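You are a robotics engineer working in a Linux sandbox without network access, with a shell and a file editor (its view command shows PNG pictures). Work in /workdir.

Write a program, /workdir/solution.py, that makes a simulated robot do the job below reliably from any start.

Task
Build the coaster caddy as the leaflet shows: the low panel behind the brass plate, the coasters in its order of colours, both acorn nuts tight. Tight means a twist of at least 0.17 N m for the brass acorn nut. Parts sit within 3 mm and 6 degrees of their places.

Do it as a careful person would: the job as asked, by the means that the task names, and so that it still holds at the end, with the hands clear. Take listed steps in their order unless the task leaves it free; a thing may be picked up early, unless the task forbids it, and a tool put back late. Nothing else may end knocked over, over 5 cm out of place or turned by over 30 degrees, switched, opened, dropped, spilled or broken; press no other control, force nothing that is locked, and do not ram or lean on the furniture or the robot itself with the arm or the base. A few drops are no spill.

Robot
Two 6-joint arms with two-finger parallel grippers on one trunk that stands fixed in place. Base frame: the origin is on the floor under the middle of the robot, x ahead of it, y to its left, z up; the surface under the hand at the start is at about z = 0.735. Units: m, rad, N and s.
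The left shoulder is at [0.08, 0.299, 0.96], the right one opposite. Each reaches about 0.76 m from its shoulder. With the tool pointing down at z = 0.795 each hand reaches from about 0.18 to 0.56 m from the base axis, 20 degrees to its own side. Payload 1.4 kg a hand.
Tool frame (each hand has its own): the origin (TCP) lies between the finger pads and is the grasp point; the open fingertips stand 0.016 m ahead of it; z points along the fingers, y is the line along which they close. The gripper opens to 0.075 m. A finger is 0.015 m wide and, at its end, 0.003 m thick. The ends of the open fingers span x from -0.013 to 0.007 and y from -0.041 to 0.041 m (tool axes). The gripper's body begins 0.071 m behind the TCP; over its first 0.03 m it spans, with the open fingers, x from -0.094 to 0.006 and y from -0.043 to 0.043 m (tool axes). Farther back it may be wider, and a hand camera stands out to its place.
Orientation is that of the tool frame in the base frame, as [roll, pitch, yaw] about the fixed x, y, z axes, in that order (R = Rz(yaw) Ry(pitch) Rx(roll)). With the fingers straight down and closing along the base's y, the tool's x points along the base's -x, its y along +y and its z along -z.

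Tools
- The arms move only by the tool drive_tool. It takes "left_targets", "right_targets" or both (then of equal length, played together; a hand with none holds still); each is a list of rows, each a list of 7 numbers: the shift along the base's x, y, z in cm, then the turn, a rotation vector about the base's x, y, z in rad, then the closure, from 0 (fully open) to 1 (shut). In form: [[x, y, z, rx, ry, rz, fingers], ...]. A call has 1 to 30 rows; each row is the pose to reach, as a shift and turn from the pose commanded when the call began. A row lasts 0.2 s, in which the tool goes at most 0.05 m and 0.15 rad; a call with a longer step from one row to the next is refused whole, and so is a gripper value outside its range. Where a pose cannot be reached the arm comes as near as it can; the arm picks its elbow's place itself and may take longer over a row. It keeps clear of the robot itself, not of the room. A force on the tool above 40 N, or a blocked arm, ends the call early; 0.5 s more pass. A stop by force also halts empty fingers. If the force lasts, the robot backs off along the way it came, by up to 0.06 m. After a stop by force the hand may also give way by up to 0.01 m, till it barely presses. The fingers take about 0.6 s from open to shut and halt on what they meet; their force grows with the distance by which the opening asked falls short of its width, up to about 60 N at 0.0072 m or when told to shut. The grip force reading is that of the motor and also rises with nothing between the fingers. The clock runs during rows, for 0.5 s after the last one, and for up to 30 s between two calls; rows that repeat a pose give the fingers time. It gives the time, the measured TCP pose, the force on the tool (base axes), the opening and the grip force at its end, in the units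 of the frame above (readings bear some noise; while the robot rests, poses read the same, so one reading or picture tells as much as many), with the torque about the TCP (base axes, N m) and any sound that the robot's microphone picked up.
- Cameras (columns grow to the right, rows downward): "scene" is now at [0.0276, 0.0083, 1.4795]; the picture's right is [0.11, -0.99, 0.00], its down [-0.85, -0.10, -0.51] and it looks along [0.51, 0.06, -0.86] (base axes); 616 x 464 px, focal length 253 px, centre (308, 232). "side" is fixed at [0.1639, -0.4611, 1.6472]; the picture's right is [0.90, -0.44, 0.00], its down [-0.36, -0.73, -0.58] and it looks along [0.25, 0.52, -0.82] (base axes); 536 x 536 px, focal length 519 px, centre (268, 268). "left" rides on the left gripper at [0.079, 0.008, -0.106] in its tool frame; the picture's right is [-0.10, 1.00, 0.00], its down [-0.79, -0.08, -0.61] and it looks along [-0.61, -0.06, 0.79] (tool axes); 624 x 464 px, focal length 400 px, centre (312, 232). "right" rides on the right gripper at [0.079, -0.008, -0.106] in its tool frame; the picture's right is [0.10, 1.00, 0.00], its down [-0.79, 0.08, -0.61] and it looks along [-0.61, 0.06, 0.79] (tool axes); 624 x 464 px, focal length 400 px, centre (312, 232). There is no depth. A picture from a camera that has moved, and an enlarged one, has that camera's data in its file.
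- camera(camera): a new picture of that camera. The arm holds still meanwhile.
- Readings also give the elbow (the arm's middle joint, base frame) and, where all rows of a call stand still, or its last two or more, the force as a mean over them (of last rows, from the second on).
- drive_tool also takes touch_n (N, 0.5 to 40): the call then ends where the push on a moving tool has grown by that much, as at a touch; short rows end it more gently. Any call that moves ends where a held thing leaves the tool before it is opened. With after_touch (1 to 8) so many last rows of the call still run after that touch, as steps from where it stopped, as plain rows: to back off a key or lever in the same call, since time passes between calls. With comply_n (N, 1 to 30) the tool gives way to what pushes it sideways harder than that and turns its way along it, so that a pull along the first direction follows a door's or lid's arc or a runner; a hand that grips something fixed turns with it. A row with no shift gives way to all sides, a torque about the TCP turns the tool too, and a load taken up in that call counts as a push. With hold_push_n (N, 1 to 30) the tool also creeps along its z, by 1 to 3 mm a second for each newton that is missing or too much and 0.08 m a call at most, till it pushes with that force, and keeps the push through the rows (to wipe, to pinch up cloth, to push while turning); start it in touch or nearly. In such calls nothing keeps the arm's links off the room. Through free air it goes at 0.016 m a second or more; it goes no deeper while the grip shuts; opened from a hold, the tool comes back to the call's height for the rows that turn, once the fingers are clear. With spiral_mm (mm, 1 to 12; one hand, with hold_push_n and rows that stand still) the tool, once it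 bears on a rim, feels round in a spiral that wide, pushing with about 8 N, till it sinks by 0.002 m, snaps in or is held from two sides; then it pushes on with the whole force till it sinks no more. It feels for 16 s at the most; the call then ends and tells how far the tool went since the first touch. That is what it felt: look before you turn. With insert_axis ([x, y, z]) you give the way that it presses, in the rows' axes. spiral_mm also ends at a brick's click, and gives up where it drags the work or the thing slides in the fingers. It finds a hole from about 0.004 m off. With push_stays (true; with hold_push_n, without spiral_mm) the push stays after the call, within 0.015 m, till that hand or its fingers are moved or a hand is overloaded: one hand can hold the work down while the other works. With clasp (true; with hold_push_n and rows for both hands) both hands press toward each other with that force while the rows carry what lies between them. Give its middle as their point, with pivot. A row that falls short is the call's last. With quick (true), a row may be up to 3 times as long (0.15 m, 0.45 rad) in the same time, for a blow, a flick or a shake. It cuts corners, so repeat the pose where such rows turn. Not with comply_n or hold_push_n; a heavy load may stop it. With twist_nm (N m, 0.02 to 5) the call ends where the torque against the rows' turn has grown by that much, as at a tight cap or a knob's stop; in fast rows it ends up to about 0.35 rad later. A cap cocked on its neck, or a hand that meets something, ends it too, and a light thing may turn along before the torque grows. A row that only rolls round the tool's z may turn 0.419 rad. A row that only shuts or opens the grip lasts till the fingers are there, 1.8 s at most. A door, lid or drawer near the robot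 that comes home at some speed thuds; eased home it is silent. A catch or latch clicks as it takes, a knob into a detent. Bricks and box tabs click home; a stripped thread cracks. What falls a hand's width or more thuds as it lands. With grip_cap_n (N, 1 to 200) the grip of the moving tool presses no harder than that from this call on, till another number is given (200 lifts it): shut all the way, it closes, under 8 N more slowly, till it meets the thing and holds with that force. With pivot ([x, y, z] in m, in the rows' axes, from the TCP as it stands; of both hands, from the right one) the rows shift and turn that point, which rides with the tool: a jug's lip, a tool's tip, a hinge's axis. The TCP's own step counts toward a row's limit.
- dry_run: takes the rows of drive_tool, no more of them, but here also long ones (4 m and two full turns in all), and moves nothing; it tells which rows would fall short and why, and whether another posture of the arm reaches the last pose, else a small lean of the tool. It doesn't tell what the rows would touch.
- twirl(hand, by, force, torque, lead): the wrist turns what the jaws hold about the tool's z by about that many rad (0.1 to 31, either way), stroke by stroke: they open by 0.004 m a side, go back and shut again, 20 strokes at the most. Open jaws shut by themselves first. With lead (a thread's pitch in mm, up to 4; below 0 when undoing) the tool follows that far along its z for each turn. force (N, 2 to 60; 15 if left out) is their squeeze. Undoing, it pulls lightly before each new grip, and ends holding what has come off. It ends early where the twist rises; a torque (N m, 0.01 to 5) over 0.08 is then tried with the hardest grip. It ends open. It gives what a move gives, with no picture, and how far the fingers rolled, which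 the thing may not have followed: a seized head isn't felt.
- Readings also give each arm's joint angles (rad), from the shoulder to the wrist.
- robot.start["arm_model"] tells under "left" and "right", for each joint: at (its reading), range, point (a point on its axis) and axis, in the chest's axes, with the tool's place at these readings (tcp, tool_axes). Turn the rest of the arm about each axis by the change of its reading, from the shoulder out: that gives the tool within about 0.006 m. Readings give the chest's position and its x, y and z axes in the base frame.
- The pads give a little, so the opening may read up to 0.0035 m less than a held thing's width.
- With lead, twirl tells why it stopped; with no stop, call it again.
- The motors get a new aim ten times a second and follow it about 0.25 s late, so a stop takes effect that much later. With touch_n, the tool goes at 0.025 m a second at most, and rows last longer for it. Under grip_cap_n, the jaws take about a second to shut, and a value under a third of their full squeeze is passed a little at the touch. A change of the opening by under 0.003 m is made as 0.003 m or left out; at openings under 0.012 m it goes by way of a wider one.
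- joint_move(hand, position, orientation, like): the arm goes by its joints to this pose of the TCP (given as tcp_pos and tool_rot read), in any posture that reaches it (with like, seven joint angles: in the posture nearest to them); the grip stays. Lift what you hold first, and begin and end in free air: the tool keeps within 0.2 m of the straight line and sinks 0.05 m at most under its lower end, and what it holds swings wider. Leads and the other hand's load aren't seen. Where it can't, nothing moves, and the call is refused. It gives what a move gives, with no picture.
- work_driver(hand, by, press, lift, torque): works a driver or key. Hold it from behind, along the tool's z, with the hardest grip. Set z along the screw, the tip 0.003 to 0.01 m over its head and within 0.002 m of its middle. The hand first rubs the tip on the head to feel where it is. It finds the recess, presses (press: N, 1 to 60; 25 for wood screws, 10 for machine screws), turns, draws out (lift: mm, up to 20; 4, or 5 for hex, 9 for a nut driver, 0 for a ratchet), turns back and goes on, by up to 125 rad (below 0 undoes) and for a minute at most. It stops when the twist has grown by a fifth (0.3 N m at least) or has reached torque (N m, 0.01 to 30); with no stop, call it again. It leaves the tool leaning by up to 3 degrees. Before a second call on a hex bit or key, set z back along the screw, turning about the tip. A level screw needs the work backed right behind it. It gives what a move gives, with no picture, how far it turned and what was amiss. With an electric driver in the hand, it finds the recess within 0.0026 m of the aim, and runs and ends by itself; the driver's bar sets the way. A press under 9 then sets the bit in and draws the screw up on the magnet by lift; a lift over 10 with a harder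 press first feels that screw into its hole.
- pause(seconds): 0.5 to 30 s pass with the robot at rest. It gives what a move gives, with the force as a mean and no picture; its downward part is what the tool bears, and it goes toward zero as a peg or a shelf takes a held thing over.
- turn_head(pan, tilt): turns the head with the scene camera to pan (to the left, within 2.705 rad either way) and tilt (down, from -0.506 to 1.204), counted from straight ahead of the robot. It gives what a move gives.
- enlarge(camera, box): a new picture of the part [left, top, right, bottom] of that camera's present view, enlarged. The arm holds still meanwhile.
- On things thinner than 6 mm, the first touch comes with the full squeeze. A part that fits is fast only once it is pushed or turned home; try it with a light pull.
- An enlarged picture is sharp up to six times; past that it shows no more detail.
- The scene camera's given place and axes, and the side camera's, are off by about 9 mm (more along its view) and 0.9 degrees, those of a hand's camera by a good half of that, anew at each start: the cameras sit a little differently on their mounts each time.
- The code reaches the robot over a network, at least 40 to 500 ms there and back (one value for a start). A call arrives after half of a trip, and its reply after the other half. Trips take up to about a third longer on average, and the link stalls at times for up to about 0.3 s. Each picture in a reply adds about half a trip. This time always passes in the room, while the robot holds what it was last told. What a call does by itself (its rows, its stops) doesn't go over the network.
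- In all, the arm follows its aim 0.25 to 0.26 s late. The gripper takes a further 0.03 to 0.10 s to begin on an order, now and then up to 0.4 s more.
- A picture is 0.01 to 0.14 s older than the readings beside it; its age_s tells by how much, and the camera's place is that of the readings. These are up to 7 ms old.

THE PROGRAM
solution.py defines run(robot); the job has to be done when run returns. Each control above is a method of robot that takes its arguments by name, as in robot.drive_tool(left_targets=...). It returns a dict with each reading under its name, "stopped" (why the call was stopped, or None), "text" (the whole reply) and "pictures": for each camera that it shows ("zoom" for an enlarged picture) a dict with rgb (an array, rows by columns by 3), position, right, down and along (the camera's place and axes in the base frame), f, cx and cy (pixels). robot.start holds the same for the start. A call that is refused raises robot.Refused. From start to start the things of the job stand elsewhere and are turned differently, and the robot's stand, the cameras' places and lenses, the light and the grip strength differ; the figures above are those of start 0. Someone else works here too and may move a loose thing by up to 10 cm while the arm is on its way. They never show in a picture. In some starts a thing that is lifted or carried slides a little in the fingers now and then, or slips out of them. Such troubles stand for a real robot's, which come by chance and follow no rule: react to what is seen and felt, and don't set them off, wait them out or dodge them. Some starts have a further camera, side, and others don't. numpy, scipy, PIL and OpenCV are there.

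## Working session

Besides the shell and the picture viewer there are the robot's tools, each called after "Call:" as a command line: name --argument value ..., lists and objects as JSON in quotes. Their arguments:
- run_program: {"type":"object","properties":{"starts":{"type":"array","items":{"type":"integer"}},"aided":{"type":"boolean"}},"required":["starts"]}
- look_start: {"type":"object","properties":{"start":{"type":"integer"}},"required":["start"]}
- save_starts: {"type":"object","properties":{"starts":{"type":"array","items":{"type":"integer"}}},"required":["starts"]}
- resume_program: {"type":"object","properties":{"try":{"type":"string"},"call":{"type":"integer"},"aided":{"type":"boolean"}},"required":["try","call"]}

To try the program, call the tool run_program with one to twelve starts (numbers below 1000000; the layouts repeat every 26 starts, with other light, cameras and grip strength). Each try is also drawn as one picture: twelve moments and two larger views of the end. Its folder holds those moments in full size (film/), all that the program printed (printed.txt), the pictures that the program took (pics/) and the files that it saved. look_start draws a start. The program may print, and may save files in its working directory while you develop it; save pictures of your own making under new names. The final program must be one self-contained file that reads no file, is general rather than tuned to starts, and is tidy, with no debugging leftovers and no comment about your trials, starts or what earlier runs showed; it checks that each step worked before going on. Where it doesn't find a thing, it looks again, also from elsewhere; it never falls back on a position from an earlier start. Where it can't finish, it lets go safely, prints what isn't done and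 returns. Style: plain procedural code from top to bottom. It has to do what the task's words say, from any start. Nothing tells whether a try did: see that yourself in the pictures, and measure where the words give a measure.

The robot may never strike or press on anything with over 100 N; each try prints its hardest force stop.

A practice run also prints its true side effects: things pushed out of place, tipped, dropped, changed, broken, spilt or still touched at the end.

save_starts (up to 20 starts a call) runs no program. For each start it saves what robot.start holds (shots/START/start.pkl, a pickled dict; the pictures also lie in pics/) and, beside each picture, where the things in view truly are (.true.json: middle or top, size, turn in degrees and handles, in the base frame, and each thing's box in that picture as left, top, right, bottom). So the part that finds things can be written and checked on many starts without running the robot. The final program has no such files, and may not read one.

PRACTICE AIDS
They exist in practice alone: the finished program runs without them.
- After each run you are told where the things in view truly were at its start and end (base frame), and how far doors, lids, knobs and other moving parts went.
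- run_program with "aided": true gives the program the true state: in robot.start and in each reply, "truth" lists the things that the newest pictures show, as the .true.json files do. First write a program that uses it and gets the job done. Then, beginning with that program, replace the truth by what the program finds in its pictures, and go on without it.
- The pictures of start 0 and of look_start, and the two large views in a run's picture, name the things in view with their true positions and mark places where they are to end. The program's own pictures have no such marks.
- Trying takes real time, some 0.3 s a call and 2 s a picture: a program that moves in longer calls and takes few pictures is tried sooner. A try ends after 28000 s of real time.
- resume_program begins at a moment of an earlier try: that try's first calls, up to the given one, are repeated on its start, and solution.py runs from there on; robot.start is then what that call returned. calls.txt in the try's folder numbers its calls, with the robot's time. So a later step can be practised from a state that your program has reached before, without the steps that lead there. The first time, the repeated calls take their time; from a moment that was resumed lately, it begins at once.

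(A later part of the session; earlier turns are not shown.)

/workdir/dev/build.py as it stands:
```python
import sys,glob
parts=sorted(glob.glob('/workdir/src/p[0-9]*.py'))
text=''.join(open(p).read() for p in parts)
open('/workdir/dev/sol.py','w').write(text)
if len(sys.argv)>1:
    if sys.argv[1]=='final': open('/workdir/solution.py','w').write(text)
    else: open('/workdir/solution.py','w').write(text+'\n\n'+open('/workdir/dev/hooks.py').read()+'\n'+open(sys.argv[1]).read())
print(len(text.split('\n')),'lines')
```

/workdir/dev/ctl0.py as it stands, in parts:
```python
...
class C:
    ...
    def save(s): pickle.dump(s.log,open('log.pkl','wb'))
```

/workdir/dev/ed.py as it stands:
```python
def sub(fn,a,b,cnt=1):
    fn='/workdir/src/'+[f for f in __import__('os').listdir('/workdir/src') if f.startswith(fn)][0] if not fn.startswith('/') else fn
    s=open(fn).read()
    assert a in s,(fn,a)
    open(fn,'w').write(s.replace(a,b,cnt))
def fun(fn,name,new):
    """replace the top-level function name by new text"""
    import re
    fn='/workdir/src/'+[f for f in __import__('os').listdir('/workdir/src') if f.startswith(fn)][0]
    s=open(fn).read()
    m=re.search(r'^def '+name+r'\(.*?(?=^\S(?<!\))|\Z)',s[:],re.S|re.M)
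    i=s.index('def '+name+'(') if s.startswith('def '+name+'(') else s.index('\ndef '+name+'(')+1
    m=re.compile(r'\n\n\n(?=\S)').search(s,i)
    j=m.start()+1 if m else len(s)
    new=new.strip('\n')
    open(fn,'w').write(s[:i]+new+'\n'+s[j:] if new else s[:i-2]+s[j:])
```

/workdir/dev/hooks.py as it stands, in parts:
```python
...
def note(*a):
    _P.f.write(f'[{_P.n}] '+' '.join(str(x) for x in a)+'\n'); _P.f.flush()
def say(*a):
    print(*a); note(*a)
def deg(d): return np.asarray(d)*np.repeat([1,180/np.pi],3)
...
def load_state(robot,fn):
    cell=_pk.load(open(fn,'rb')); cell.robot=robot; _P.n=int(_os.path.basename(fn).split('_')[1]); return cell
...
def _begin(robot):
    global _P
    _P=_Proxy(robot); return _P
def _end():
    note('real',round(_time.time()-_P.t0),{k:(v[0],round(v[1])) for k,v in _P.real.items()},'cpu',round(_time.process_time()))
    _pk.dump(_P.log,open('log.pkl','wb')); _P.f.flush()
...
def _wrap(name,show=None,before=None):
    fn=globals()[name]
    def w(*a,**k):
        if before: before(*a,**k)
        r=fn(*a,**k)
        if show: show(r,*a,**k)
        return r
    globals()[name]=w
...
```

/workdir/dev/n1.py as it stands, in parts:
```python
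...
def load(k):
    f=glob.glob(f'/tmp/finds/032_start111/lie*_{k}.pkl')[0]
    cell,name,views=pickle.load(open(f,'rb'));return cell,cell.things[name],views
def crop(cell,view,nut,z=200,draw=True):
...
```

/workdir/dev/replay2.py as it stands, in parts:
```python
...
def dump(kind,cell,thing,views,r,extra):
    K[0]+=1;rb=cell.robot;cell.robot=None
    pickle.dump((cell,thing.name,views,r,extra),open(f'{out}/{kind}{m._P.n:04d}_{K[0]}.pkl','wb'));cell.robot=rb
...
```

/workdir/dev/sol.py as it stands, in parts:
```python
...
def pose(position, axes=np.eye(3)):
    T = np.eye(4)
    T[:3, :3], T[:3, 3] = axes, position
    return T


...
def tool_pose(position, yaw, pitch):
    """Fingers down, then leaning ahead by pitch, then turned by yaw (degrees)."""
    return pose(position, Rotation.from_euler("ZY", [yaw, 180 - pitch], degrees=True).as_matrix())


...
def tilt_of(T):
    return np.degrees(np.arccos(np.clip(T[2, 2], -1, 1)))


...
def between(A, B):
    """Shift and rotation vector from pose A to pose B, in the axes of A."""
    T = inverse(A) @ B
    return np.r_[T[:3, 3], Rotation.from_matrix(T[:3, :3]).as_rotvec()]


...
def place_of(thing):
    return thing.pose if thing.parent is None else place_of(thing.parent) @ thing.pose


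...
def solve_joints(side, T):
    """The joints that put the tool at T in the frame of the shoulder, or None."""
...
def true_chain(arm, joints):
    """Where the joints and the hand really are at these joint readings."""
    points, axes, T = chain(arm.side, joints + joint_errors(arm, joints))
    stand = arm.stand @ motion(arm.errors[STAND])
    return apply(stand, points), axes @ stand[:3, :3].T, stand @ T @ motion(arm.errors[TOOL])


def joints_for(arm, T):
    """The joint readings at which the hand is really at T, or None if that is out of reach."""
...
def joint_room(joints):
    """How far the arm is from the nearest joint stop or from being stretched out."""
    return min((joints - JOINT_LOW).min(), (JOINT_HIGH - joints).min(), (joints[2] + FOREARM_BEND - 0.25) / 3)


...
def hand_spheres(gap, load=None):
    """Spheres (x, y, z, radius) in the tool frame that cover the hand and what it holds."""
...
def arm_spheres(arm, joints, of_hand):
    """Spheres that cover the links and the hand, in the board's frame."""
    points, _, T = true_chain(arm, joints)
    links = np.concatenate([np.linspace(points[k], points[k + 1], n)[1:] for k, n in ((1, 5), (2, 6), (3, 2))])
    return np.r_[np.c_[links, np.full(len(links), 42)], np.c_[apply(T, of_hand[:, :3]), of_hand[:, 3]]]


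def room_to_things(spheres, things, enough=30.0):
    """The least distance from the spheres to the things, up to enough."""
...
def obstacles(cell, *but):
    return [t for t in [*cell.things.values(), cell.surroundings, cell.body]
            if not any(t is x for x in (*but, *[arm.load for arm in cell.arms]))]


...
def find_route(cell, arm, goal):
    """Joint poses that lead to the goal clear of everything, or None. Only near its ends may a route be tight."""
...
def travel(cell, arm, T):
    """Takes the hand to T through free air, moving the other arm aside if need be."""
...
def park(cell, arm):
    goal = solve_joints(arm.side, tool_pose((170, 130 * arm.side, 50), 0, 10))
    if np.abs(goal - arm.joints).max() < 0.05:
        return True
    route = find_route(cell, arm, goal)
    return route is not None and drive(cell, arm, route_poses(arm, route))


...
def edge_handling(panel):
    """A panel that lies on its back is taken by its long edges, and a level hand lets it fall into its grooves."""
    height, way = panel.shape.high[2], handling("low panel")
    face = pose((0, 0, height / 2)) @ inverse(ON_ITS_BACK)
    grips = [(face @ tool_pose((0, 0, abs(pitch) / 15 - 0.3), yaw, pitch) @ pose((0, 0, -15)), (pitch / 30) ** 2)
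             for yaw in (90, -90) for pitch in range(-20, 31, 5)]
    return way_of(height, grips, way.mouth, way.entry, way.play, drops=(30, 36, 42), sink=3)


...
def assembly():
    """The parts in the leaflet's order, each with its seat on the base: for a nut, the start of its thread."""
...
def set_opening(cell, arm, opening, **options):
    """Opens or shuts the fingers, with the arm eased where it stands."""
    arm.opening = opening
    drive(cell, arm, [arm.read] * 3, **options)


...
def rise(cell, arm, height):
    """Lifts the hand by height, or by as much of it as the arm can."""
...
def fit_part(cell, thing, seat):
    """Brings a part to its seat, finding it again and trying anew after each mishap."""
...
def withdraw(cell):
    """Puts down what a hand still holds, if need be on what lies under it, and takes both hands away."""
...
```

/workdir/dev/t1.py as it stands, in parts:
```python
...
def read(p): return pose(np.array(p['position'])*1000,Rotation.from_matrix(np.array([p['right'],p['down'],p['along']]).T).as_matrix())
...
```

View /tmp/v.png

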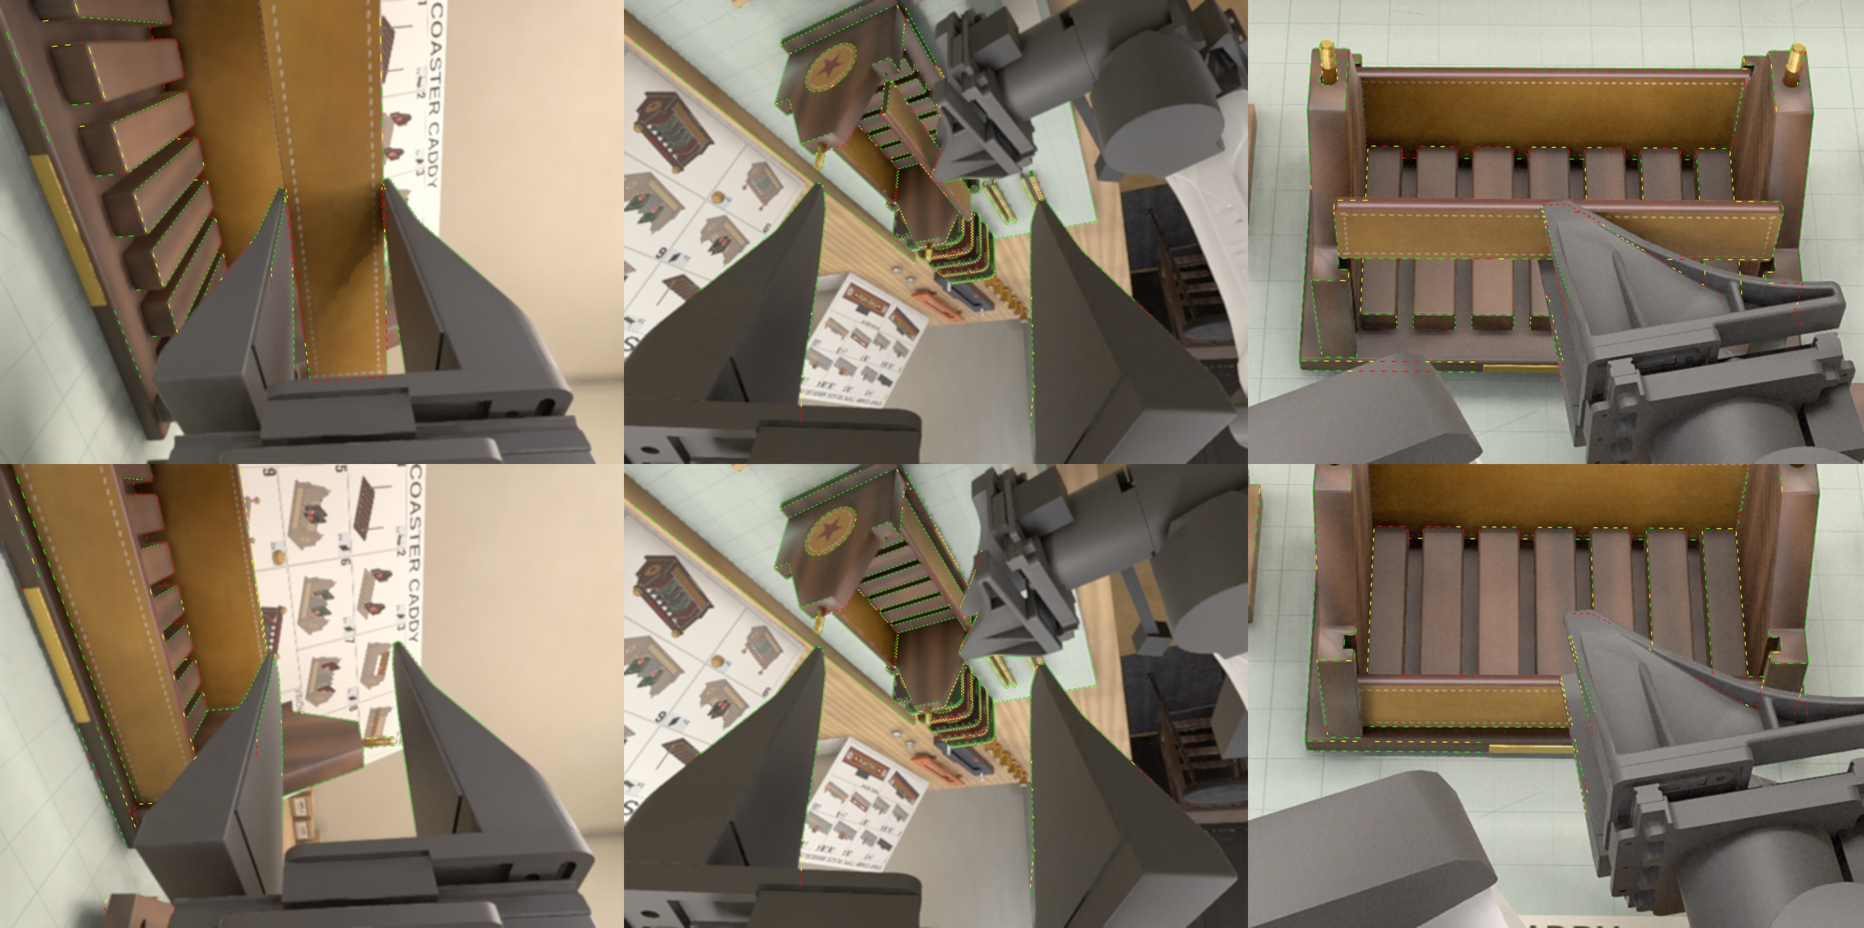

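```bash
cd /workdir/dev; export OMP_NUM_THREADS=1; cat > n7.py <<'E'
import pickle,numpy as np,sys
import sol; from sol import *
np.set_printoptions(precision=1,suppress=True,linewidth=200)
cell=pickle.load(open('/workdir/runs/035_start101/state_0253_low_panel.pkl','rb'))
arm=cell.arms[0]
goal = solve_joints(arm.side, tool_pose((170, 130 * arm.side, 50), 0, 10))
route=find_route(cell,arm,goal)
print([np.degrees(r) for r in route])
of=hand_spheres(arm.opening)
for a,b in zip(route,route[1:]):
  for j in np.linspace(a,b,16):
    s=arm_spheres(arm,j,of);T=true_chain(arm,j)[2]
    print(T[:3,3],T[:3,2],'handle',round(room_to_things(s,[cell.things['handle']],200),1),'all',round(room_to_things(s,obstacles(cell),200),1),'low',(s[:,2]-s[:,3]).min().round())
E
python3 n7.py
```

```text
[array([ 65.8,  62.2, 101.3, -77.7, 163.5, -90.1]), array([ 13.5,   7.4, 109.7,  -2.4, 120.1, -57.9]), array([-35.2, -11.9, 107.4,  76.3,  84.3, -34.8])]
[-95.   -6.  120.5] [1.  0.2 0. ] handle 70.9 all 9.9 low 69.0
[-69.1   4.3 138.3] [ 1.   0.2 -0. ] handle 73.5 all 40.5 low 87.0
[-44.4  17.6 155.5] [ 1.   0.2 -0. ] handle 87.4 all 47.8 low 105.0
[-21.3  33.6 172.2] [ 1.   0.2 -0. ] handle 108.6 all 36.3 low 123.0
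[ -0.   52.3 188.1] [ 1.   0.2 -0.1] handle 131.9 all 31.8 low 140.0
[ 19.1  73.4 203.4] [ 1.   0.2 -0.1] handle 158.4 all 23.7 low 157.0
[ 35.6  96.6 217.9] [ 1.   0.3 -0.1] handle 187.0 all 24.5 low 173.0
[ 49.5 121.6 231.6] [ 1.   0.3 -0.1] handle 200 all 35.7 low 189.0
[ 60.4 148.1 244.4] [ 0.9  0.3 -0.1] handle 200 all 50.5 low 204.0
[ 68.2 175.8 256.3] [ 0.9  0.3 -0.2] handle 200 all 69.0 low 218.0
[ 72.7 204.2 267.3] [ 0.9  0.3 -0.2] handle 200 all 80.5 low 232.0
[ 73.9 233.  277.4] [ 0.9  0.3 -0.2] handle 200 all 82.3 low 233.0
[ 71.6 261.7 286.5] [ 0.9  0.3 -0.3] handle 200 all 83.7 low 235.0
[ 66.  290.  294.7] [ 0.9  0.3 -0.3] handle 200 all 84.9 low 236.0
[ 57.2 317.5 301.9] [ 0.9  0.4 -0.4] handle 200 all 85.9 low 237.0
[ 45.1 343.7 308.2] [ 0.8  0.4 -0.4] handle 200 all 86.5 low 238.0
[ 45.1 343.7 308.2] [ 0.8  0.4 -0.4] handle 200 all 86.5 low 238.0
[ 35.  366.7 301.2] [ 0.8  0.4 -0.5] handle 200 all 86.7 low 238.0
[ 22.3 388.5 294.2] [ 0.8  0.4 -0.5] handle 200 all 86.9 low 238.0
[  7.1 408.9 287.5] [ 0.7  0.4 -0.6] handle 200 all 87.0 low 238.0
[-10.4 427.6 281.1] [ 0.7  0.4 -0.6] handle 200 all 87.0 low 238.0
[-30.  444.3 275.2] [ 0.6  0.4 -0.7] handle 200 all 87.1 low 238.0
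[-51.5 458.8 269.8] [ 0.6  0.4 -0.7] handle 200 all 87.1 low 238.0
[-74.6 470.8 265.2] [ 0.5  0.4 -0.8] handle 200 all 87.1 low 238.0
[-98.9 480.2 261.4] [ 0.4  0.4 -0.8] handle 200 all 87.0 low 235.0
[-124.2  486.8  258.6] [ 0.4  0.3 -0.9] handle 200 all 86.9 low 233.0
[-150.   490.7  256.8] [ 0.3  0.3 -0.9] handle 200 all 86.8 low 232.0
[-176.   491.7  256.1] [ 0.3  0.3 -0.9] handle 200 all 86.6 low 233.0
[-201.9  489.8  256.7] [ 0.2  0.2 -1. ] handle 200 all 86.4 low 235.0
[-227.1  485.2  258.4] [ 0.2  0.2 -1. ] handle 200 all 86.2 low 237.0
[-251.5  478.   261.5] [ 0.1  0.1 -1. ] handle 200 all 85.9 low 237.0
[-274.6  468.2  265.9] [ 0.1  0.  -1. ] handle 200 all 85.6 low 237.0
```

```bash
cd /workdir/runs; grep -n -i 'handle' 022_start101/trace.txt | cut -c1-170 | head -14; grep -n -i 'LOOK_FOR' 022_start101/trace.txt | cut -c1-170; cd ../dev; export OMP_NUM_THREADS=1; sed -i 's/arm=cell.arms\[0\]/arm=cell.arms[1]/' n7.py; python3 n7.py | tail -16 | awk 'NR%3==1'
```

```text
458:[361] PLAN handle r at [ 0.  0. 14.] yaw 90 pitch 45 goal [ -0.   1. 135.] 0 cost 0.69 drop 0
462:[366] look board:161/0.85 base:74/0.58 handle:191/0.82 rel  base [-0.82  0.39  0.34]
470:[370] TAKE handle True
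473:[375] look board:251/0.91 base:124/0.62 handle:263/0.78 rel [-0.24 -0.89 41.98  0.02 -0.28  0.81] base [-0.52  0.4   0.17] grip [-0.01 -0.03  0.77 -0.2   0.04 -0.17]
476:[379] look board:255/0.91 base:107/0.69 handle:281/0.78 rel [-0.5  -0.6  28.51 -0.09  0.13 -0.17] base [-0.44  0.42  0.17] grip [-0.11  0.06  0.94 -0.21  0.05 -0.13]
483:[382] MOUTH handle True
490:[385] STEP handle True
499:[392] look board:361/0.89 base:131/0.69 handle:313/0.70 rel [-0.2  -0.13  0.39 -0.24 -0.21  0.11] base [-0.46  0.5   0.12]
500:[392] INSERT handle True [-0.2  -0.13  0.39 -0.24 -0.21  0.11]
501:[392] FITTED handle 0.46
783:[649] look board:287/0.78 base:170/0.63 right end:67/0.70 left end:46/0.61 low panel:47/1.00 first black coaster:29/0.38 second black coaster:35/0.40 first green coas
20:[34] LOOK_FOR right nut False [   0.    0. -100.    0.    0.    0.] None
22:[35] LOOK_FOR right nut True [ -15.24 -309.86   -0.      0.     -0.     -0.03] None
24:[36] LOOK_FOR left nut False [   0.    0. -100.    0.    0.    0.] None
26:[37] LOOK_FOR left nut True [  41.68 -299.96   -0.      0.     -0.      0.05] None
[-135.7 -170.6  273.7] [ 0.2  0.4 -0.9] handle 200 all 87.2 low 238.0
[-145.4 -228.1  272.1] [ 0.2  0.3 -0.9] handle 200 all 87.1 low 238.0
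[-165.5 -279.9  270.3] [ 0.3  0.2 -0.9] handle 200 all 86.9 low 238.0
[-194.1 -324.   268.4] [ 0.2  0.1 -1. ] handle 200 all 86.6 low 238.0
[-229.3 -359.2  266.5] [ 0.2  0.1 -1. ] handle 200 all 86.2 low 237.0
[-268.9 -384.7  264.5] [ 0.2  0.  -1. ] handle 200 all 85.6 low 237.0
```

```bash
cd /workdir/runs/035_start101; python3 -c "
from PIL import Image
a=Image.open('o_0253.jpg').crop((100,560,340,696)).resize((720,408));b=Image.open('film/10_562s.png');c=Image.open('film/11_590s.png');print(b.size)
w,h=b.size
b=b.crop((int(w*.35),int(h*.35),int(w*.85),int(h*.72))).resize((600,340));c=c.crop((int(w*.35),int(h*.35),int(w*.85),int(h*.72))).resize((600,340))
im=Image.new('RGB',(1320,680));im.paste(a,(0,0));im.paste(b,(720,0));im.paste(c,(720,340));im.save('/tmp/v.png')"; ls; cat printed.txt
```

```text
(640, 400)
calls.txt
film
film.png
log.pkl
o_0129.jpg
o_0141.jpg
o_0144.jpg
o_0152.jpg
o_0158.jpg
o_0162.jpg
o_0173.jpg
o_0178.jpg
o_0188.jpg
o_0192.jpg
o_0199.jpg
o_0205.jpg
o_0210.jpg
o_0222.jpg
o_0226.jpg
o_0233.jpg
o_0239.jpg
o_0243.jpg
o_0253.jpg
pics
printed.txt
solution.py
start.pkl
state_0205_tall_panel.pkl
state_0253_low_panel.pkl
trace.txt
```

View /tmp/v.png

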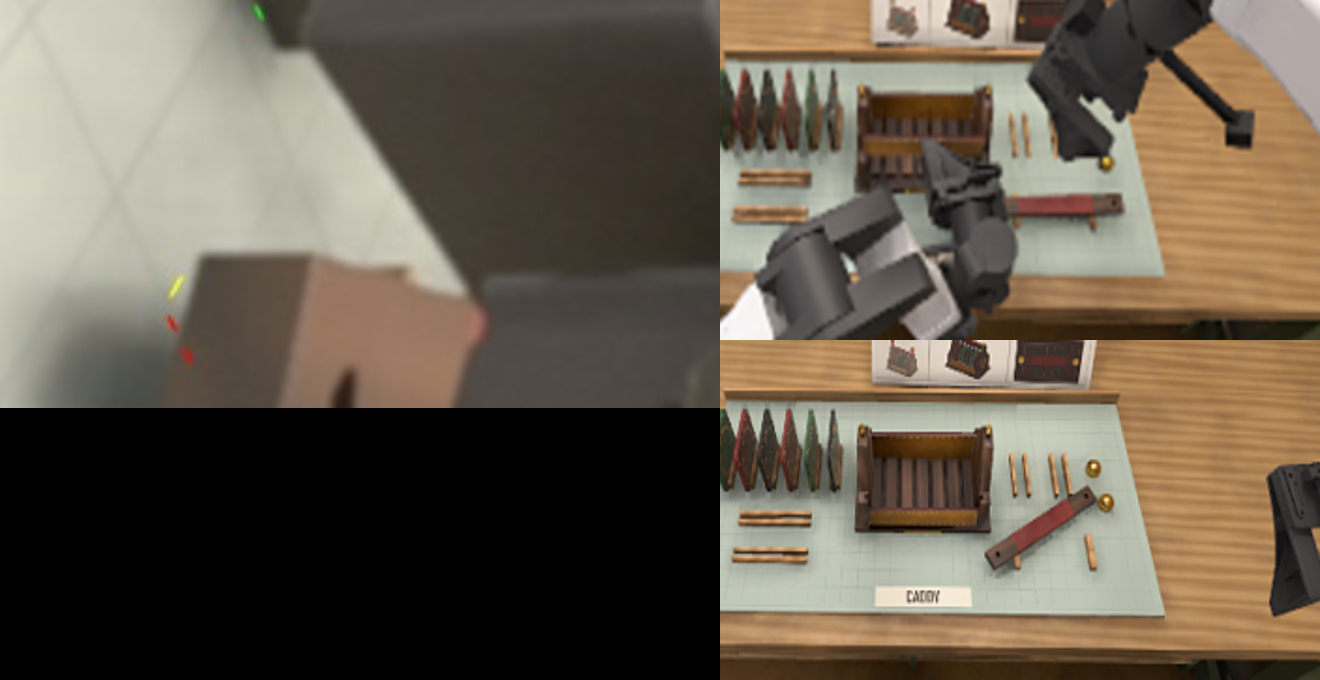

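```bash
cd /workdir/dev; python3 - <<'E'
from ed import *
sub('p6','drops=(30, 36, 42), sink=3','drops=(42, 48), sink=3')
E
cat > e15.py <<'E'
DROPS={'right nut':[(-20,-290,40,70),(-110,-60,40,-80)],'left nut':[(-60,-230,45,80),(60,-300,35,65)]}
_wrap('look_at_load',lambda r,cell,arms,goal:note('LOAD',deg(between(np.eye(4),arms[0].grip.pose))))
_wrap('set_down',lambda r,*a:note('SET_DOWN',r))
_take=take
def take(cell,thing,plan):
    r=_take(cell,thing,plan);arm=plan.arm
    if r and plan.way.mouth and DROPS[thing.name]:
        x,y,z,turn=DROPS[thing.name].pop(0)
        z_ax=arm.hand.pose[:3,2];pitch=np.degrees(np.arccos(-z_ax[2]))
        for dz,yaw in itertools.product((0,20,40),(0,20,-20,40,-40,60,80,-60,-80)):
            T=tool_pose((x,y,z+dz),yaw,pitch+turn)
            j=joints_for(arm,T)
            if j is not None and joint_room(j)>.03 and travel(cell,arm,T): break
        else: note('NO DROP');return r
        note('DROP AT',place_of(thing)[:3,3],tilt_of(place_of(thing)))
        arm.load=None;set_opening(cell,arm,50);rise(cell,arm,60);set_opening(cell,arm,0)
        note('DROPPED',thing.name)
        raise Slipped
    return r
def run(robot):
    robot=_begin(robot)
    _pk.dump(robot.start,open('start.pkl','wb'))
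    cell=load_state(robot,'/workdir/runs/022_start101/state_0392_handle.pkl');seats=assembly()
    for name in ('right nut','left nut'):
        try: fit_part(cell,cell.things[name],seats[name])
        except Unfinished as e:
            say(e);withdraw(cell)
        except Exception: say(_tb.format_exc())
    for arm in cell.arms: park(cell,arm)
    _end()
E
python3 build.py e15.py
```

```text
2019 lines
```

Call:
resume_program --try "022_start101" --call 392

```text
start 101: the program ran to its end; ended at 883 s after 54 calls; force stops 0; side effects: none; picture: runs/036_start101/film.png
truly, at the start (base frame, m): walnut caddy end middle [0.53, -0.213, 0.806], turned 90.0 degrees; walnut caddy end middle [0.53, -0.283, 0.806], turned 90.0 degrees; tall leather panel middle [0.455, 0.202, 0.776], turned -90.0 degrees; low leather panel middle [0.4, 0.202, 0.762], turned -90.0 degrees; small burgundy coaster middle [0.54, 0.181, 0.789], turned -90.0 degrees; small green coaster middle [0.54, 0.292, 0.789], turned -90.0 degrees; small black coaster middle [0.54, 0.107, 0.789], turned -90.0 degrees; small black coaster middle [0.54, 0.218, 0.789], turned -90.0 degrees; small green coaster middle [0.54, 0.144, 0.789], turned -90.0 degrees; small burgundy coaster middle [0.54, 0.255, 0.789], turned -90.0 degrees; caddy handle middle [0.41, -0.253, 0.76], turned -90.0 degrees; brass acorn nut middle [0.485, -0.353, 0.754], turned -90.0 degrees; brass acorn nut middle [0.542, -0.343, 0.754], turned -127.0 degrees; caddy base middle [0.5, -0.043, 0.822], turned -90.0 degrees; caddy project board middle [0.5, -0.043, 0.752], turned -90.0 degrees; brass letter y type middle [0.57, 0.438, 0.754], turned 87.0 degrees
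truly, at the end (base frame, m): walnut caddy end middle [0.499, 0.051, 0.816], turned -90.0 degrees; walnut caddy end middle [0.499, -0.137, 0.816], turned 90.0 degrees; tall leather panel middle [0.55, -0.044, 0.786], turned -90.0 degrees; low leather panel middle [0.449, -0.043, 0.772], turned -90.0 degrees; small burgundy coaster middle [0.499, -0.108, 0.799], turned -90.0 degrees; small green coaster middle [0.499, -0.004, 0.799], turned -90.0 degrees; small black coaster middle [0.498, -0.056, 0.799], turned -90.0 degrees; small black coaster middle [0.499, -0.03, 0.799], turned -90.0 degrees; small green coaster middle [0.499, -0.082, 0.799], turned -90.0 degrees; small burgundy coaster middle [0.499, 0.022, 0.799], turned -90.0 degrees; caddy handle middle [0.499, -0.043, 0.885], turned -90.0 degrees; brass acorn nut middle [0.499, -0.136, 0.907], turned -118.0 degrees; brass acorn nut middle [0.5, 0.05, 0.907], turned -77.0 degrees; brass letter y type middle [0.57, 0.438, 0.754], turned 87.0 degrees; brass letter h type middle [0.57, 0.378, 0.754], turned 0.0 degrees; brass star type middle [0.57, 0.497, 0.754], turned -86.0 degrees
```

```bash
cd /workdir/runs/036_start101; grep -v '^  #' trace.txt | grep -v -- '->' | cut -c1-150 | head -50
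```

```text
[392] PLAN right nut r at [-5. -2. 19.] yaw 20 pitch 25 goal [ -0. -93. 153.] 0 cost 0.69 drop 0
[396] look board:255/0.85 base:35/0.60 right nut:50/0.90 rel  base [-0.7   0.26  0.09]
[400] TAKE right nut True
[400] NO DROP
[405] look board:301/0.98 base:102/0.77 right nut:73/0.89 rel [ 0.48  2.23 36.73 -0.03  0.15  0.38] base [-0.33  0.6   0.08] grip [-0.16 -0.04 -0.63  
[405] LOAD [-0.16 -0.04 -0.63  0.01  0.02 -0.  ]
[409] look board:224/0.96 base:79/0.84 right nut:62/0.82 rel [-1.45 -1.04  8.68 -0.21  0.41  0.16] base [-0.3   0.62  0.01] grip [-0.26 -0.04 -0.36  0
[409] LOAD [-0.26 -0.04 -0.36  0.01  0.08 -0.  ]
[411] MOUTH right nut True
[411] ENTER True
[417] look board:339/0.96 base:69/0.87 right nut:72/0.93 rel [ 0.02 -0.38 -0.2   0.01  0.    0.  ] base [-0.46  0.54 -0.05]
[417] INSERT right nut True [ 0.02 -0.38 -0.2   0.01  0.    0.  ]
[417] FITTED right nut 0.39
[417] PLAN left nut r at [-5.  4. 18.] yaw -40 pitch 35 goal [ -0.  94. 153.] 80 cost 1.03 drop 0
[421] look board:197/0.73 base:0/0.00 left nut:50/0.94 rel  base [-0.46  0.54 -0.05]
[426] TAKE left nut True
[426] NO DROP
[431] look board:618/0.85 base:84/0.58 left nut:67/0.82 rel [ 0.46  0.97 34.97  0.01  0.1   0.02] base [-0.62 -0.05  0.01] grip [-0.77 -0.03 -1.23  0.
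[431] LOAD [-0.77 -0.03 -1.23  0.    0.23  0.  ]
[435] look board:598/0.86 base:62/0.56 left nut:57/0.72 rel [-0.52 -0.94  9.95  0.08  0.41  0.18] base [-0.67 -0.04 -0.01] grip [-1.06  0.01 -0.53 -0.
[435] LOAD [-1.06  0.01 -0.53 -0.    0.42 -0.  ]
[437] MOUTH left nut True
[437] ENTER True
[443] look board:423/0.87 base:55/0.80 left nut:76/0.78 rel [ 0.28 -0.27 -0.25 -0.   -0.01 -0.  ] base [-0.72  0.47  0.1 ]
[443] INSERT left nut True [ 0.28 -0.27 -0.25 -0.   -0.01 -0.  ]
[443] FITTED left nut 0.38
[446] real 186 {'drive_tool': (32, 148), 'camera': (14, 19), 'enlarge': (8, 10)} cpu 9
```

```bash
cd /workdir/dev; python3 - <<'E'
s=open('e15.py').read()
s=s.replace("DROPS={'right nut':[(-20,-290,40,70),(-110,-60,40,-80)],'left nut':[(-60,-230,45,80),(60,-300,35,65)]}","DROPS={'right nut':[(-30,-290,45),(-90,-215,60)],'left nut':[(-40,-200,45),(30,-305,70)]}")
s=s.replace("x,y,z,turn=DROPS","x,y,z=DROPS")
s=s.replace("for dz,yaw in itertools.product((0,20,40),(0,20,-20,40,-40,60,80,-60,-80)):","for turn,dz,yaw in itertools.product((-75,-65,60,-55,50,-50,45,-45,40,-40,35),(0,20),range(-90,91,15)):")
open('e15.py','w').write(s)
E
python3 build.py e15.py; export OMP_NUM_THREADS=1; cat > n8.py <<'E'
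import pickle,numpy as np,sys
import sol; from sol import *
cell=pickle.load(open('/workdir/runs/022_start101/state_0392_handle.pkl','rb'))
arm=cell.arms[1]
for x,y,z in [(-30,-290,45),(-90,-215,60),(-40,-200,45),(30,-305,70)]:
  for pitch in (25,35):
    for turn,dz,yaw in itertools.product((-75,-65,60,-55,50,-50,45,-45,40,-40,35),(0,20),range(-90,91,15)):
        j=joints_for(arm,tool_pose((x,y,z+dz),yaw,pitch+turn))
        if j is not None and joint_room(j)>.03 and find_route(cell,arm,j): print(x,y,pitch,turn,dz,yaw);break
E
python3 n8.py
```

```text
2019 lines
-30 -290 25 -75 0 -90
-30 -290 35 -75 0 -90
-90 -215 25 -75 0 -90
-90 -215 35 -75 0 -90
-40 -200 25 -75 20 -90
-40 -200 35 -75 0 -90
30 -305 25 -75 20 90
30 -305 35 -75 0 -90
```

Call:
resume_program --try "022_start101" --call 392

```text
start 101: the program ran to its end; ended at 1121 s after 156 calls; force stops 0; side effects: none; picture: runs/037_start101/film.png
truly, at the start (base frame, m): walnut caddy end middle [0.53, -0.213, 0.806], turned 90.0 degrees; walnut caddy end middle [0.53, -0.283, 0.806], turned 90.0 degrees; tall leather panel middle [0.455, 0.202, 0.776], turned -90.0 degrees; low leather panel middle [0.4, 0.202, 0.762], turned -90.0 degrees; small burgundy coaster middle [0.54, 0.181, 0.789], turned -90.0 degrees; small green coaster middle [0.54, 0.292, 0.789], turned -90.0 degrees; small black coaster middle [0.54, 0.107, 0.789], turned -90.0 degrees; small black coaster middle [0.54, 0.218, 0.789], turned -90.0 degrees; small green coaster middle [0.54, 0.144, 0.789], turned -90.0 degrees; small burgundy coaster middle [0.54, 0.255, 0.789], turned -90.0 degrees; caddy handle middle [0.41, -0.253, 0.76], turned -90.0 degrees; brass acorn nut middle [0.485, -0.353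, 0.754], turned -90.0 degrees; brass acorn nut middle [0.542, -0.343, 0.754], turned -127.0 degrees; caddy base middle [0.5, -0.043, 0.822], turned -90.0 degrees; caddy project board middle [0.5, -0.043, 0.752], turned -90.0 degrees; brass letter y type middle [0.57, 0.438, 0.754], turned 87.0 degrees
truly, at the end (base frame, m): walnut caddy end middle [0.5, 0.051, 0.816], turned -90.0 degrees; walnut caddy end middle [0.499, -0.137, 0.816], turned 90.0 degrees; tall leather panel middle [0.55, -0.044, 0.786], turned -90.0 degrees; low leather panel middle [0.449, -0.043, 0.772], turned -90.0 degrees; small burgundy coaster middle [0.499, -0.108, 0.799], turned -90.0 degrees; small green coaster middle [0.499, -0.004, 0.799], turned -90.0 degrees; small black coaster middle [0.498, -0.056, 0.799], turned -90.0 degrees; small black coaster middle [0.499, -0.03, 0.799], turned -90.0 degrees; small green coaster middle [0.499, -0.082, 0.799], turned -90.0 degrees; small burgundy coaster middle [0.499, 0.022, 0.799], turned -90.0 degrees; caddy handle middle [0.5, -0.043, 0.885], turned -90.0 degrees; brass acorn nut middle [0.499, -0.136, 0.907], turned -3.0 degrees; brass acorn nut middle [0.401, -0.174, 0.754], turned -138.0 degrees; brass letter y type middle [0.57, 0.438, 0.754], turned 87.0 degrees; brass letter h type middle [0.57, 0.378, 0.754], turned 0.0 degrees; brass star type middle [0.57, 0.497, 0.754], turned -86.0 degrees
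no hand can take the left nut to its place
```

```bash
cd /workdir/runs/037_start101; grep -v '^  #' trace.txt | grep -v -- '->' | grep -v 'LOAD\|ENTER\|MOUTH' | cut -c1-130 | head -90
```

```text
[392] PLAN right nut r at [-5. -2. 19.] yaw 20 pitch 25 goal [ -0. -93. 153.] 0 cost 0.69 drop 0
[396] look board:255/0.83 base:34/0.59 right nut:51/0.88 rel  base [-0.72  0.15  0.04]
[401] TAKE right nut True
[403] DROP AT [ -28.78 -274.66   33.99] 74.45497407580889
[406] DROPPED right nut
[409] look board:203/0.93 base:0/0.00 rel  base [-0.72  0.15  0.04]
[409] SNAP right nut [ -32.15 -310.03   -0.01    0.     -0.01   -0.02]
[409] LIE [ -32.3  -310.03    8.49] tilt 0 dir 40 28 0.71
[409] LIE [  41.83 -299.83    8.5 ] tilt 0 dir -179 13 1.0
[409] LIE [ -32.31 -310.02    8.5 ] tilt 0 dir 125 28 0.71
[409] LIE [ 177.26 -188.91   11.63] tilt 126 dir -3 18 1.0
[409] LOOK_FOR right nut True [ -32.3  -310.03   -0.01    0.01   -0.01   -0.03] None
[409] PLAN right nut r at [-4.  3. 19.] yaw -40 pitch 25 goal [ -1. -93. 153.] 60 cost 0.70 drop 0
[412] look board:172/0.79 base:0/0.00 right nut:38/0.37 rel  base [-0.72  0.15  0.04]
[412] LIE [ -29.14 -312.23    8.52] tilt 0 dir 114 38 0.37
[417] TAKE right nut True
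[418] DROP AT [ -89.03 -199.36   49.77] 74.10603754110981
[421] DROPPED right nut
[424] look board:205/0.92 base:0/0.00 rel  base [-0.72  0.15  0.04]
[424] LIE [  41.88 -299.87    8.5 ] tilt 0 dir -142 13 1.0
[424] LIE [ -88.51 -193.32   12.17] tilt 154 dir 100 57 0.75
[424] LIE [ 176.18 -241.36    8.5 ] tilt 0 dir 175 12 0.75
[424] LIE [ 178.72 -306.31    8.51] tilt 0 dir -175 12 0.67
[424] LIE [ 176.08 -221.38   11.96] tilt 124 dir -4 17 1.0
[424] LIE [ 177.2  -191.86   11.72] tilt 125 dir -3 18 1.0
[424] LOOK_FOR right nut True [ -89.13 -189.7    19.84  152.05   26.86   -0.17] None
[424] PLAN right nut r at [11.  0.  6.] yaw -0 pitch -104 goal [-115.  -32.   12.] 90 cost 0.77 drop 0
[427] look board:185/0.85 base:94/0.70 right nut:67/0.52 rel  base [-0.48  0.25  0.18]
[427] LIE [ -88.59 -193.29   12.11] tilt 154 dir 97 72 0.58
[431] TAKE right nut True
[435] look board:45/0.98 base:52/0.37 right nut:45/0.67 rel  base [-0.21  0.19  0.16] grip [-0.13  0.02  0.42 -0.01 -0.24  0.  ]
[440] SET_DOWN True
[442] look board:46/0.98 base:73/0.29 right nut:71/0.28 rel  base [-0.18  0.2   0.11]
[442] LIE [-114.46  -40.87   12.03] tilt 89 dir 88 47 0.4
[442] PLAN right nut r at [ 7.  0. 17.] yaw -0 pitch -39 goal [-115.  -40.    0.] 135 cost 0.54 drop 0
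[445] look board:100/0.96 base:102/0.56 right nut:37/0.59 rel  base [-0.33  0.68  0.02]
[445] LIE [-114.25  -41.66   13.4 ] tilt 86 dir 89 47 0.66
[450] TAKE right nut True
[454] look board:34/0.71 base:91/0.45 right nut:20/0.60 rel  base [-0.38  0.54  0.04] grip [-0.75 -0.03 -0.11  0.01 -0.14 -0.  ]
[459] SET_DOWN True
[461] look board:45/0.80 base:116/0.34 right nut:21/0.67 rel  base [-0.28  0.12  0.08]
[461] LIE [-115.37  -41.52    8.5 ] tilt 0 dir 31 20 0.7
[461] PLAN right nut r at [ 4.  3. 19.] yaw -140 pitch 25 goal [ -0. -93. 153.] 160 cost 0.65 drop 0
[465] look board:165/0.87 base:135/0.47 right nut:41/0.98 rel  base [-0.42  0.35  0.01]
[465] LIE [-114.26  -41.58    8.47] tilt 0 dir -120 41 0.98
[469] TAKE right nut True
[474] look board:300/0.97 base:102/0.70 right nut:70/0.86 rel [ 1.32  1.5  35.43  0.12 -0.07 -0.38] base [-0.41  0.57  0.08] grip 
[478] look board:232/0.96 base:81/0.79 right nut:65/0.78 rel [ 0.48  0.02 10.21  0.08 -0.29 -0.03] base [-0.31  0.57  0.03] grip [
[486] look board:345/0.96 base:70/0.87 right nut:68/0.91 rel [ 0.12  0.38 -0.06 -0.01 -0.01 -0.  ] base [-0.44  0.48 -0.1 ]
[486] INSERT right nut True [ 0.12  0.38 -0.06 -0.01 -0.01 -0.  ]
[486] FITTED right nut 0.4
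[486] PLAN left nut r at [-5.  4. 18.] yaw -40 pitch 35 goal [ -0.  94. 153.] 80 cost 1.04 drop 0
[490] look board:194/0.71 base:0/0.00 left nut:54/0.91 rel  base [-0.44  0.48 -0.1 ]
[494] TAKE left nut True
[495] DROP AT [ -39.19 -185.05   35.  ] 74.3459246614124
[498] DROPPED left nut
[501] look board:188/0.90 base:0/0.00 rel  base [-0.53  0.45 -0.15]
[501] LIE [ -36.05 -215.04   11.4 ] tilt 157 dir 30 51 0.71
[501] LOOK_FOR left nut True [ -33.23 -213.39   19.25   79.3  -135.93    0.05] None
[501] PLAN left nut r at [11.  0.  5.] yaw -0 pitch -107 goal [-115.  -32.   12.] 90 cost 0.54 drop 0
[504] look board:258/0.90 base:132/0.76 left nut:57/0.40 rel  base [-0.77  0.24  0.02]
[504] LIE [ -35.83 -214.87   11.2 ] tilt 155 dir 26 58 0.5
[509] TAKE left nut True
[513] look board:45/0.98 base:51/0.35 left nut:47/0.55 rel  base [-0.42  0.07 -0.02] grip [-0.91  0.02 -0.02 -0.   -0.4   0.  ]
[518] SET_DOWN True
[520] look board:47/0.96 base:74/0.24 left nut:53/0.36 rel  base [-0.44 -0.17 -0.02]
[520] LIE [-113.86  -39.98   11.12] tilt 88 dir 88 46 0.46
[520] PLAN left nut r at [ 7.  0. 18.] yaw -0 pitch -38 goal [-115.  -40.    0.] 135 cost 0.84 drop 0
[523] look board:95/0.89 base:99/0.47 left nut:39/0.64 rel  base [-0.63  0.65 -0.1 ]
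[523] LIE [-113.97  -40.42   12.62] tilt 88 dir 89 39 0.67
[528] TAKE left nut True
[532] look board:33/0.70 base:91/0.46 left nut:23/0.78 rel  base [-0.62  0.21 -0.07] grip [-0.61 -0.03 -0.51  0.01 -0.41 -0.  ]
[537] SET_DOWN True
[539] look board:46/0.83 base:113/0.27 left nut:22/0.55 rel  base [-0.6   0.07 -0.04]
[539] LIE [-115.99  -40.23    8.5 ] tilt 0 dir -3 22 0.55
[539] PLAN left nut l at [ 5.  2. 19.] yaw -160 pitch 25 goal [ -1.  93. 153.] 140 cost 0.68 drop 0
[545] look board:130/0.98 base:83/0.37 left nut:45/0.00 rel  base [-0.54 -0.32 -0.17]
[545] LIE [-128.12  -40.31    8.5 ] tilt 0 dir -1 56 0.11
[545] TAKE left nut False
[548] look board:253/0.85 base:205/0.63 rel  base [-0.74  0.14  0.01]
[548] LIE [-103.92 -129.52   13.16] tilt 81 dir -4 31 0.77
[548] LOOK_FOR left nut True [ -95.55 -130.06   11.77  -93.51  -31.87  107.63] None
[548] PLAN left nut NONE
[548] no hand can take the left nut to its place
[548] real 561 {'drive_tool': (109, 449), 'camera': (23, 28), 'enlarge': (24, 26)} cpu 59
```

```bash
cd /workdir/runs/037_start101; sed -n '/^\[539\] PLAN/,$p' trace.txt | cut -c1-150; python3 -c "
from PIL import Image
a=Image.open('o_0548.jpg');b=Image.open('o_0545.jpg');print(a.size,b.size)
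im=Image.new('RGB',(a.width+936,a.height));im.paste(a,(0,0));im.paste(b.crop((0,0,936,696)),(a.width,0));im.save('/tmp/v.png')"; ls pics | tail -4; cat ../../dev/n6.py; cat ../../dev/replay2.py
```

```text
[539] PLAN left nut l at [ 5.  2. 19.] yaw -160 pitch 25 goal [ -1.  93. 153.] 140 cost 0.68 drop 0
  #540 t1099.2 r30  F[1.0, 0.5, 1.0] Mz0.04 gap 31.2 0.1  
  #541 t1100.3 r2  F[-0.3, 1.8, -1.4] Mz0.0 gap 31.2 0.0  
  #542 t1107.3 l30  F[-1.4, 2.0, -0.1] Mz0.03 gap 33.8 0.0  
  #543 t1109.2 l6  F[-1.4, 1.9, 1.0] Mz0.01 gap 33.8 0.0  
[545] look board:130/0.98 base:83/0.37 left nut:45/0.00 rel  base [-0.54 -0.32 -0.17]
[545] LIE [-128.12  -40.31    8.5 ] tilt 0 dir -1 56 0.11
[545] TAKE left nut False
  #546 t1119.2 l30  F[0.6, -0.5, -0.5] Mz0.03 gap 33.8 0.0  
  #547 t1120.9 l5  F[1.5, -0.4, 1.2] Mz0.01 gap 33.8 0.0  
[548] look board:253/0.85 base:205/0.63 rel  base [-0.74  0.14  0.01]
[548] LIE [-103.92 -129.52   13.16] tilt 81 dir -4 31 0.77
[548] LOOK_FOR left nut True [ -95.55 -130.06   11.77  -93.51  -31.87  107.63] None
[548] PLAN left nut NONE
[548] no hand can take the left nut to its place
[548] real 561 {'drive_tool': (109, 449), 'camera': (23, 28), 'enlarge': (24, 26)} cpu 59
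(924, 696) (1860, 696)
603_zoom.json
603_zoom.png
606_zoom.json
606_zoom.png
from n1 import *
import sol as S
fg=S.fit_guess;L=[]
def fit_guess(cell,thing,view,*a):
    f=fg(cell,thing,view,*a);g,c=tally(f,riders(cell,thing))
    if c>=12 and g>.5*c: L.append(f"{apply(place_of(thing),(thing.shape.low+thing.shape.high)/2).round().astype(int)}t{tilt_of(place_of(thing)):.0f} {g:.0f}/{c}{'' if thing.parent or is_possible(cell,thing) else 'X'}{'' if shows_colours(cell,thing,view) else 'C'}")
    return f
S.fit_guess=fit_guess
for k in sys.argv[2:]:
  for f in sorted(glob.glob(f'/tmp/finds/{sys.argv[1]}/before{int(k):04d}*.pkl'))[:1]:
    cell,name,views,_,extra=pickle.load(open(f,'rb'));th=cell.things[name];L.clear()
    t=time.time();r=look_for(cell,th,views[0],extra[0] if extra else None)
    print(k,name,f"{r} {apply(place_of(th),(th.shape.low+th.shape.high)/2).round(1)} tilt {tilt_of(place_of(th)):.1f} {getattr(th.parent,'name','')} {time.time()-t:.0f}s\n    ",' | '.join(L)[:700])
"""python3 replay.py RUN : replays a run's own program on its logged replies and dumps every look to /tmp/finds/RUN"""
import sys,os,pickle,glob,json,importlib.util,numpy as np,cv2,copy
run=sys.argv[1];D=f'/workdir/runs/{run}';out=f'/tmp/finds/{run}';os.makedirs(out,exist_ok=True);os.chdir(out)
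L=pickle.load(open(D+'/log.pkl','rb'))
files=[f for f in sorted(glob.glob(D+'/pics/*.png'),key=lambda f:int(os.path.basename(f).split('_')[0])) if not os.path.basename(f).startswith('000')]
def pic(f):
    j=json.load(open(f[:-4]+'.json'));j['rgb']=cv2.imread(f)[...,::-1];return j
import re
TXT={int(m.group(1)):m.group(2) for m in re.finditer(r'^  #(\d+) (.*)$',open(D+'/trace.txt').read(),re.M)}
class Refused(Exception):pass
class R:
    def __init__(s): s.start=pickle.load(open(D+"/start.pkl","rb")) if os.path.exists(D+'/start.pkl') else pickle.load(open(f'/workdir/shots/{run.split("start")[1]}/start.pkl','rb'));s.k=0;s.Refused=Refused
    def __getattr__(s,name):
        def call(**kw):
            n,nm,k,r=L[s.k];s.k+=1;assert nm==name,(n,nm,name)
            r=dict(r,text=TXT.get(n,''))
            if name in('camera','enlarge'):
                key='zoom' if name=='enlarge' else kw['camera']
                while not files[0].endswith(key+'.png'): files.pop(0)
                r['pictures']={key:pic(files.pop(0))}
            return r
        return call
spec=importlib.util.spec_from_file_location('old',D+'/solution.py');m=importlib.util.module_from_spec(spec);spec.loader.exec_module(m)

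K=[0]
def dump(kind,cell,thing,views,r,extra):
    K[0]+=1;rb=cell.robot;cell.robot=None
    pickle.dump((cell,thing.name,views,r,extra),open(f'{out}/{kind}{m._P.n:04d}_{K[0]}.pkl','wb'));cell.robot=rb
lf=m.look_for
def look_for(cell,thing,view,*a):
    dump('before',cell,thing,[view],None,a)
    r=lf(cell,thing,view,*a);dump('after',cell,thing,[view],r,a);return r
m.look_for=look_for
pc=m.pictures;V=[None]
def pictures(*a):
    V[0]=pc(*a);return V[0]
m.pictures=pictures
la=m.look_at
def look_at(cell,arms,thing):
    r=la(cell,arms,thing);dump('at',cell,thing,V[0],r,None);return r
m.look_at=look_at
m.run(R())
```

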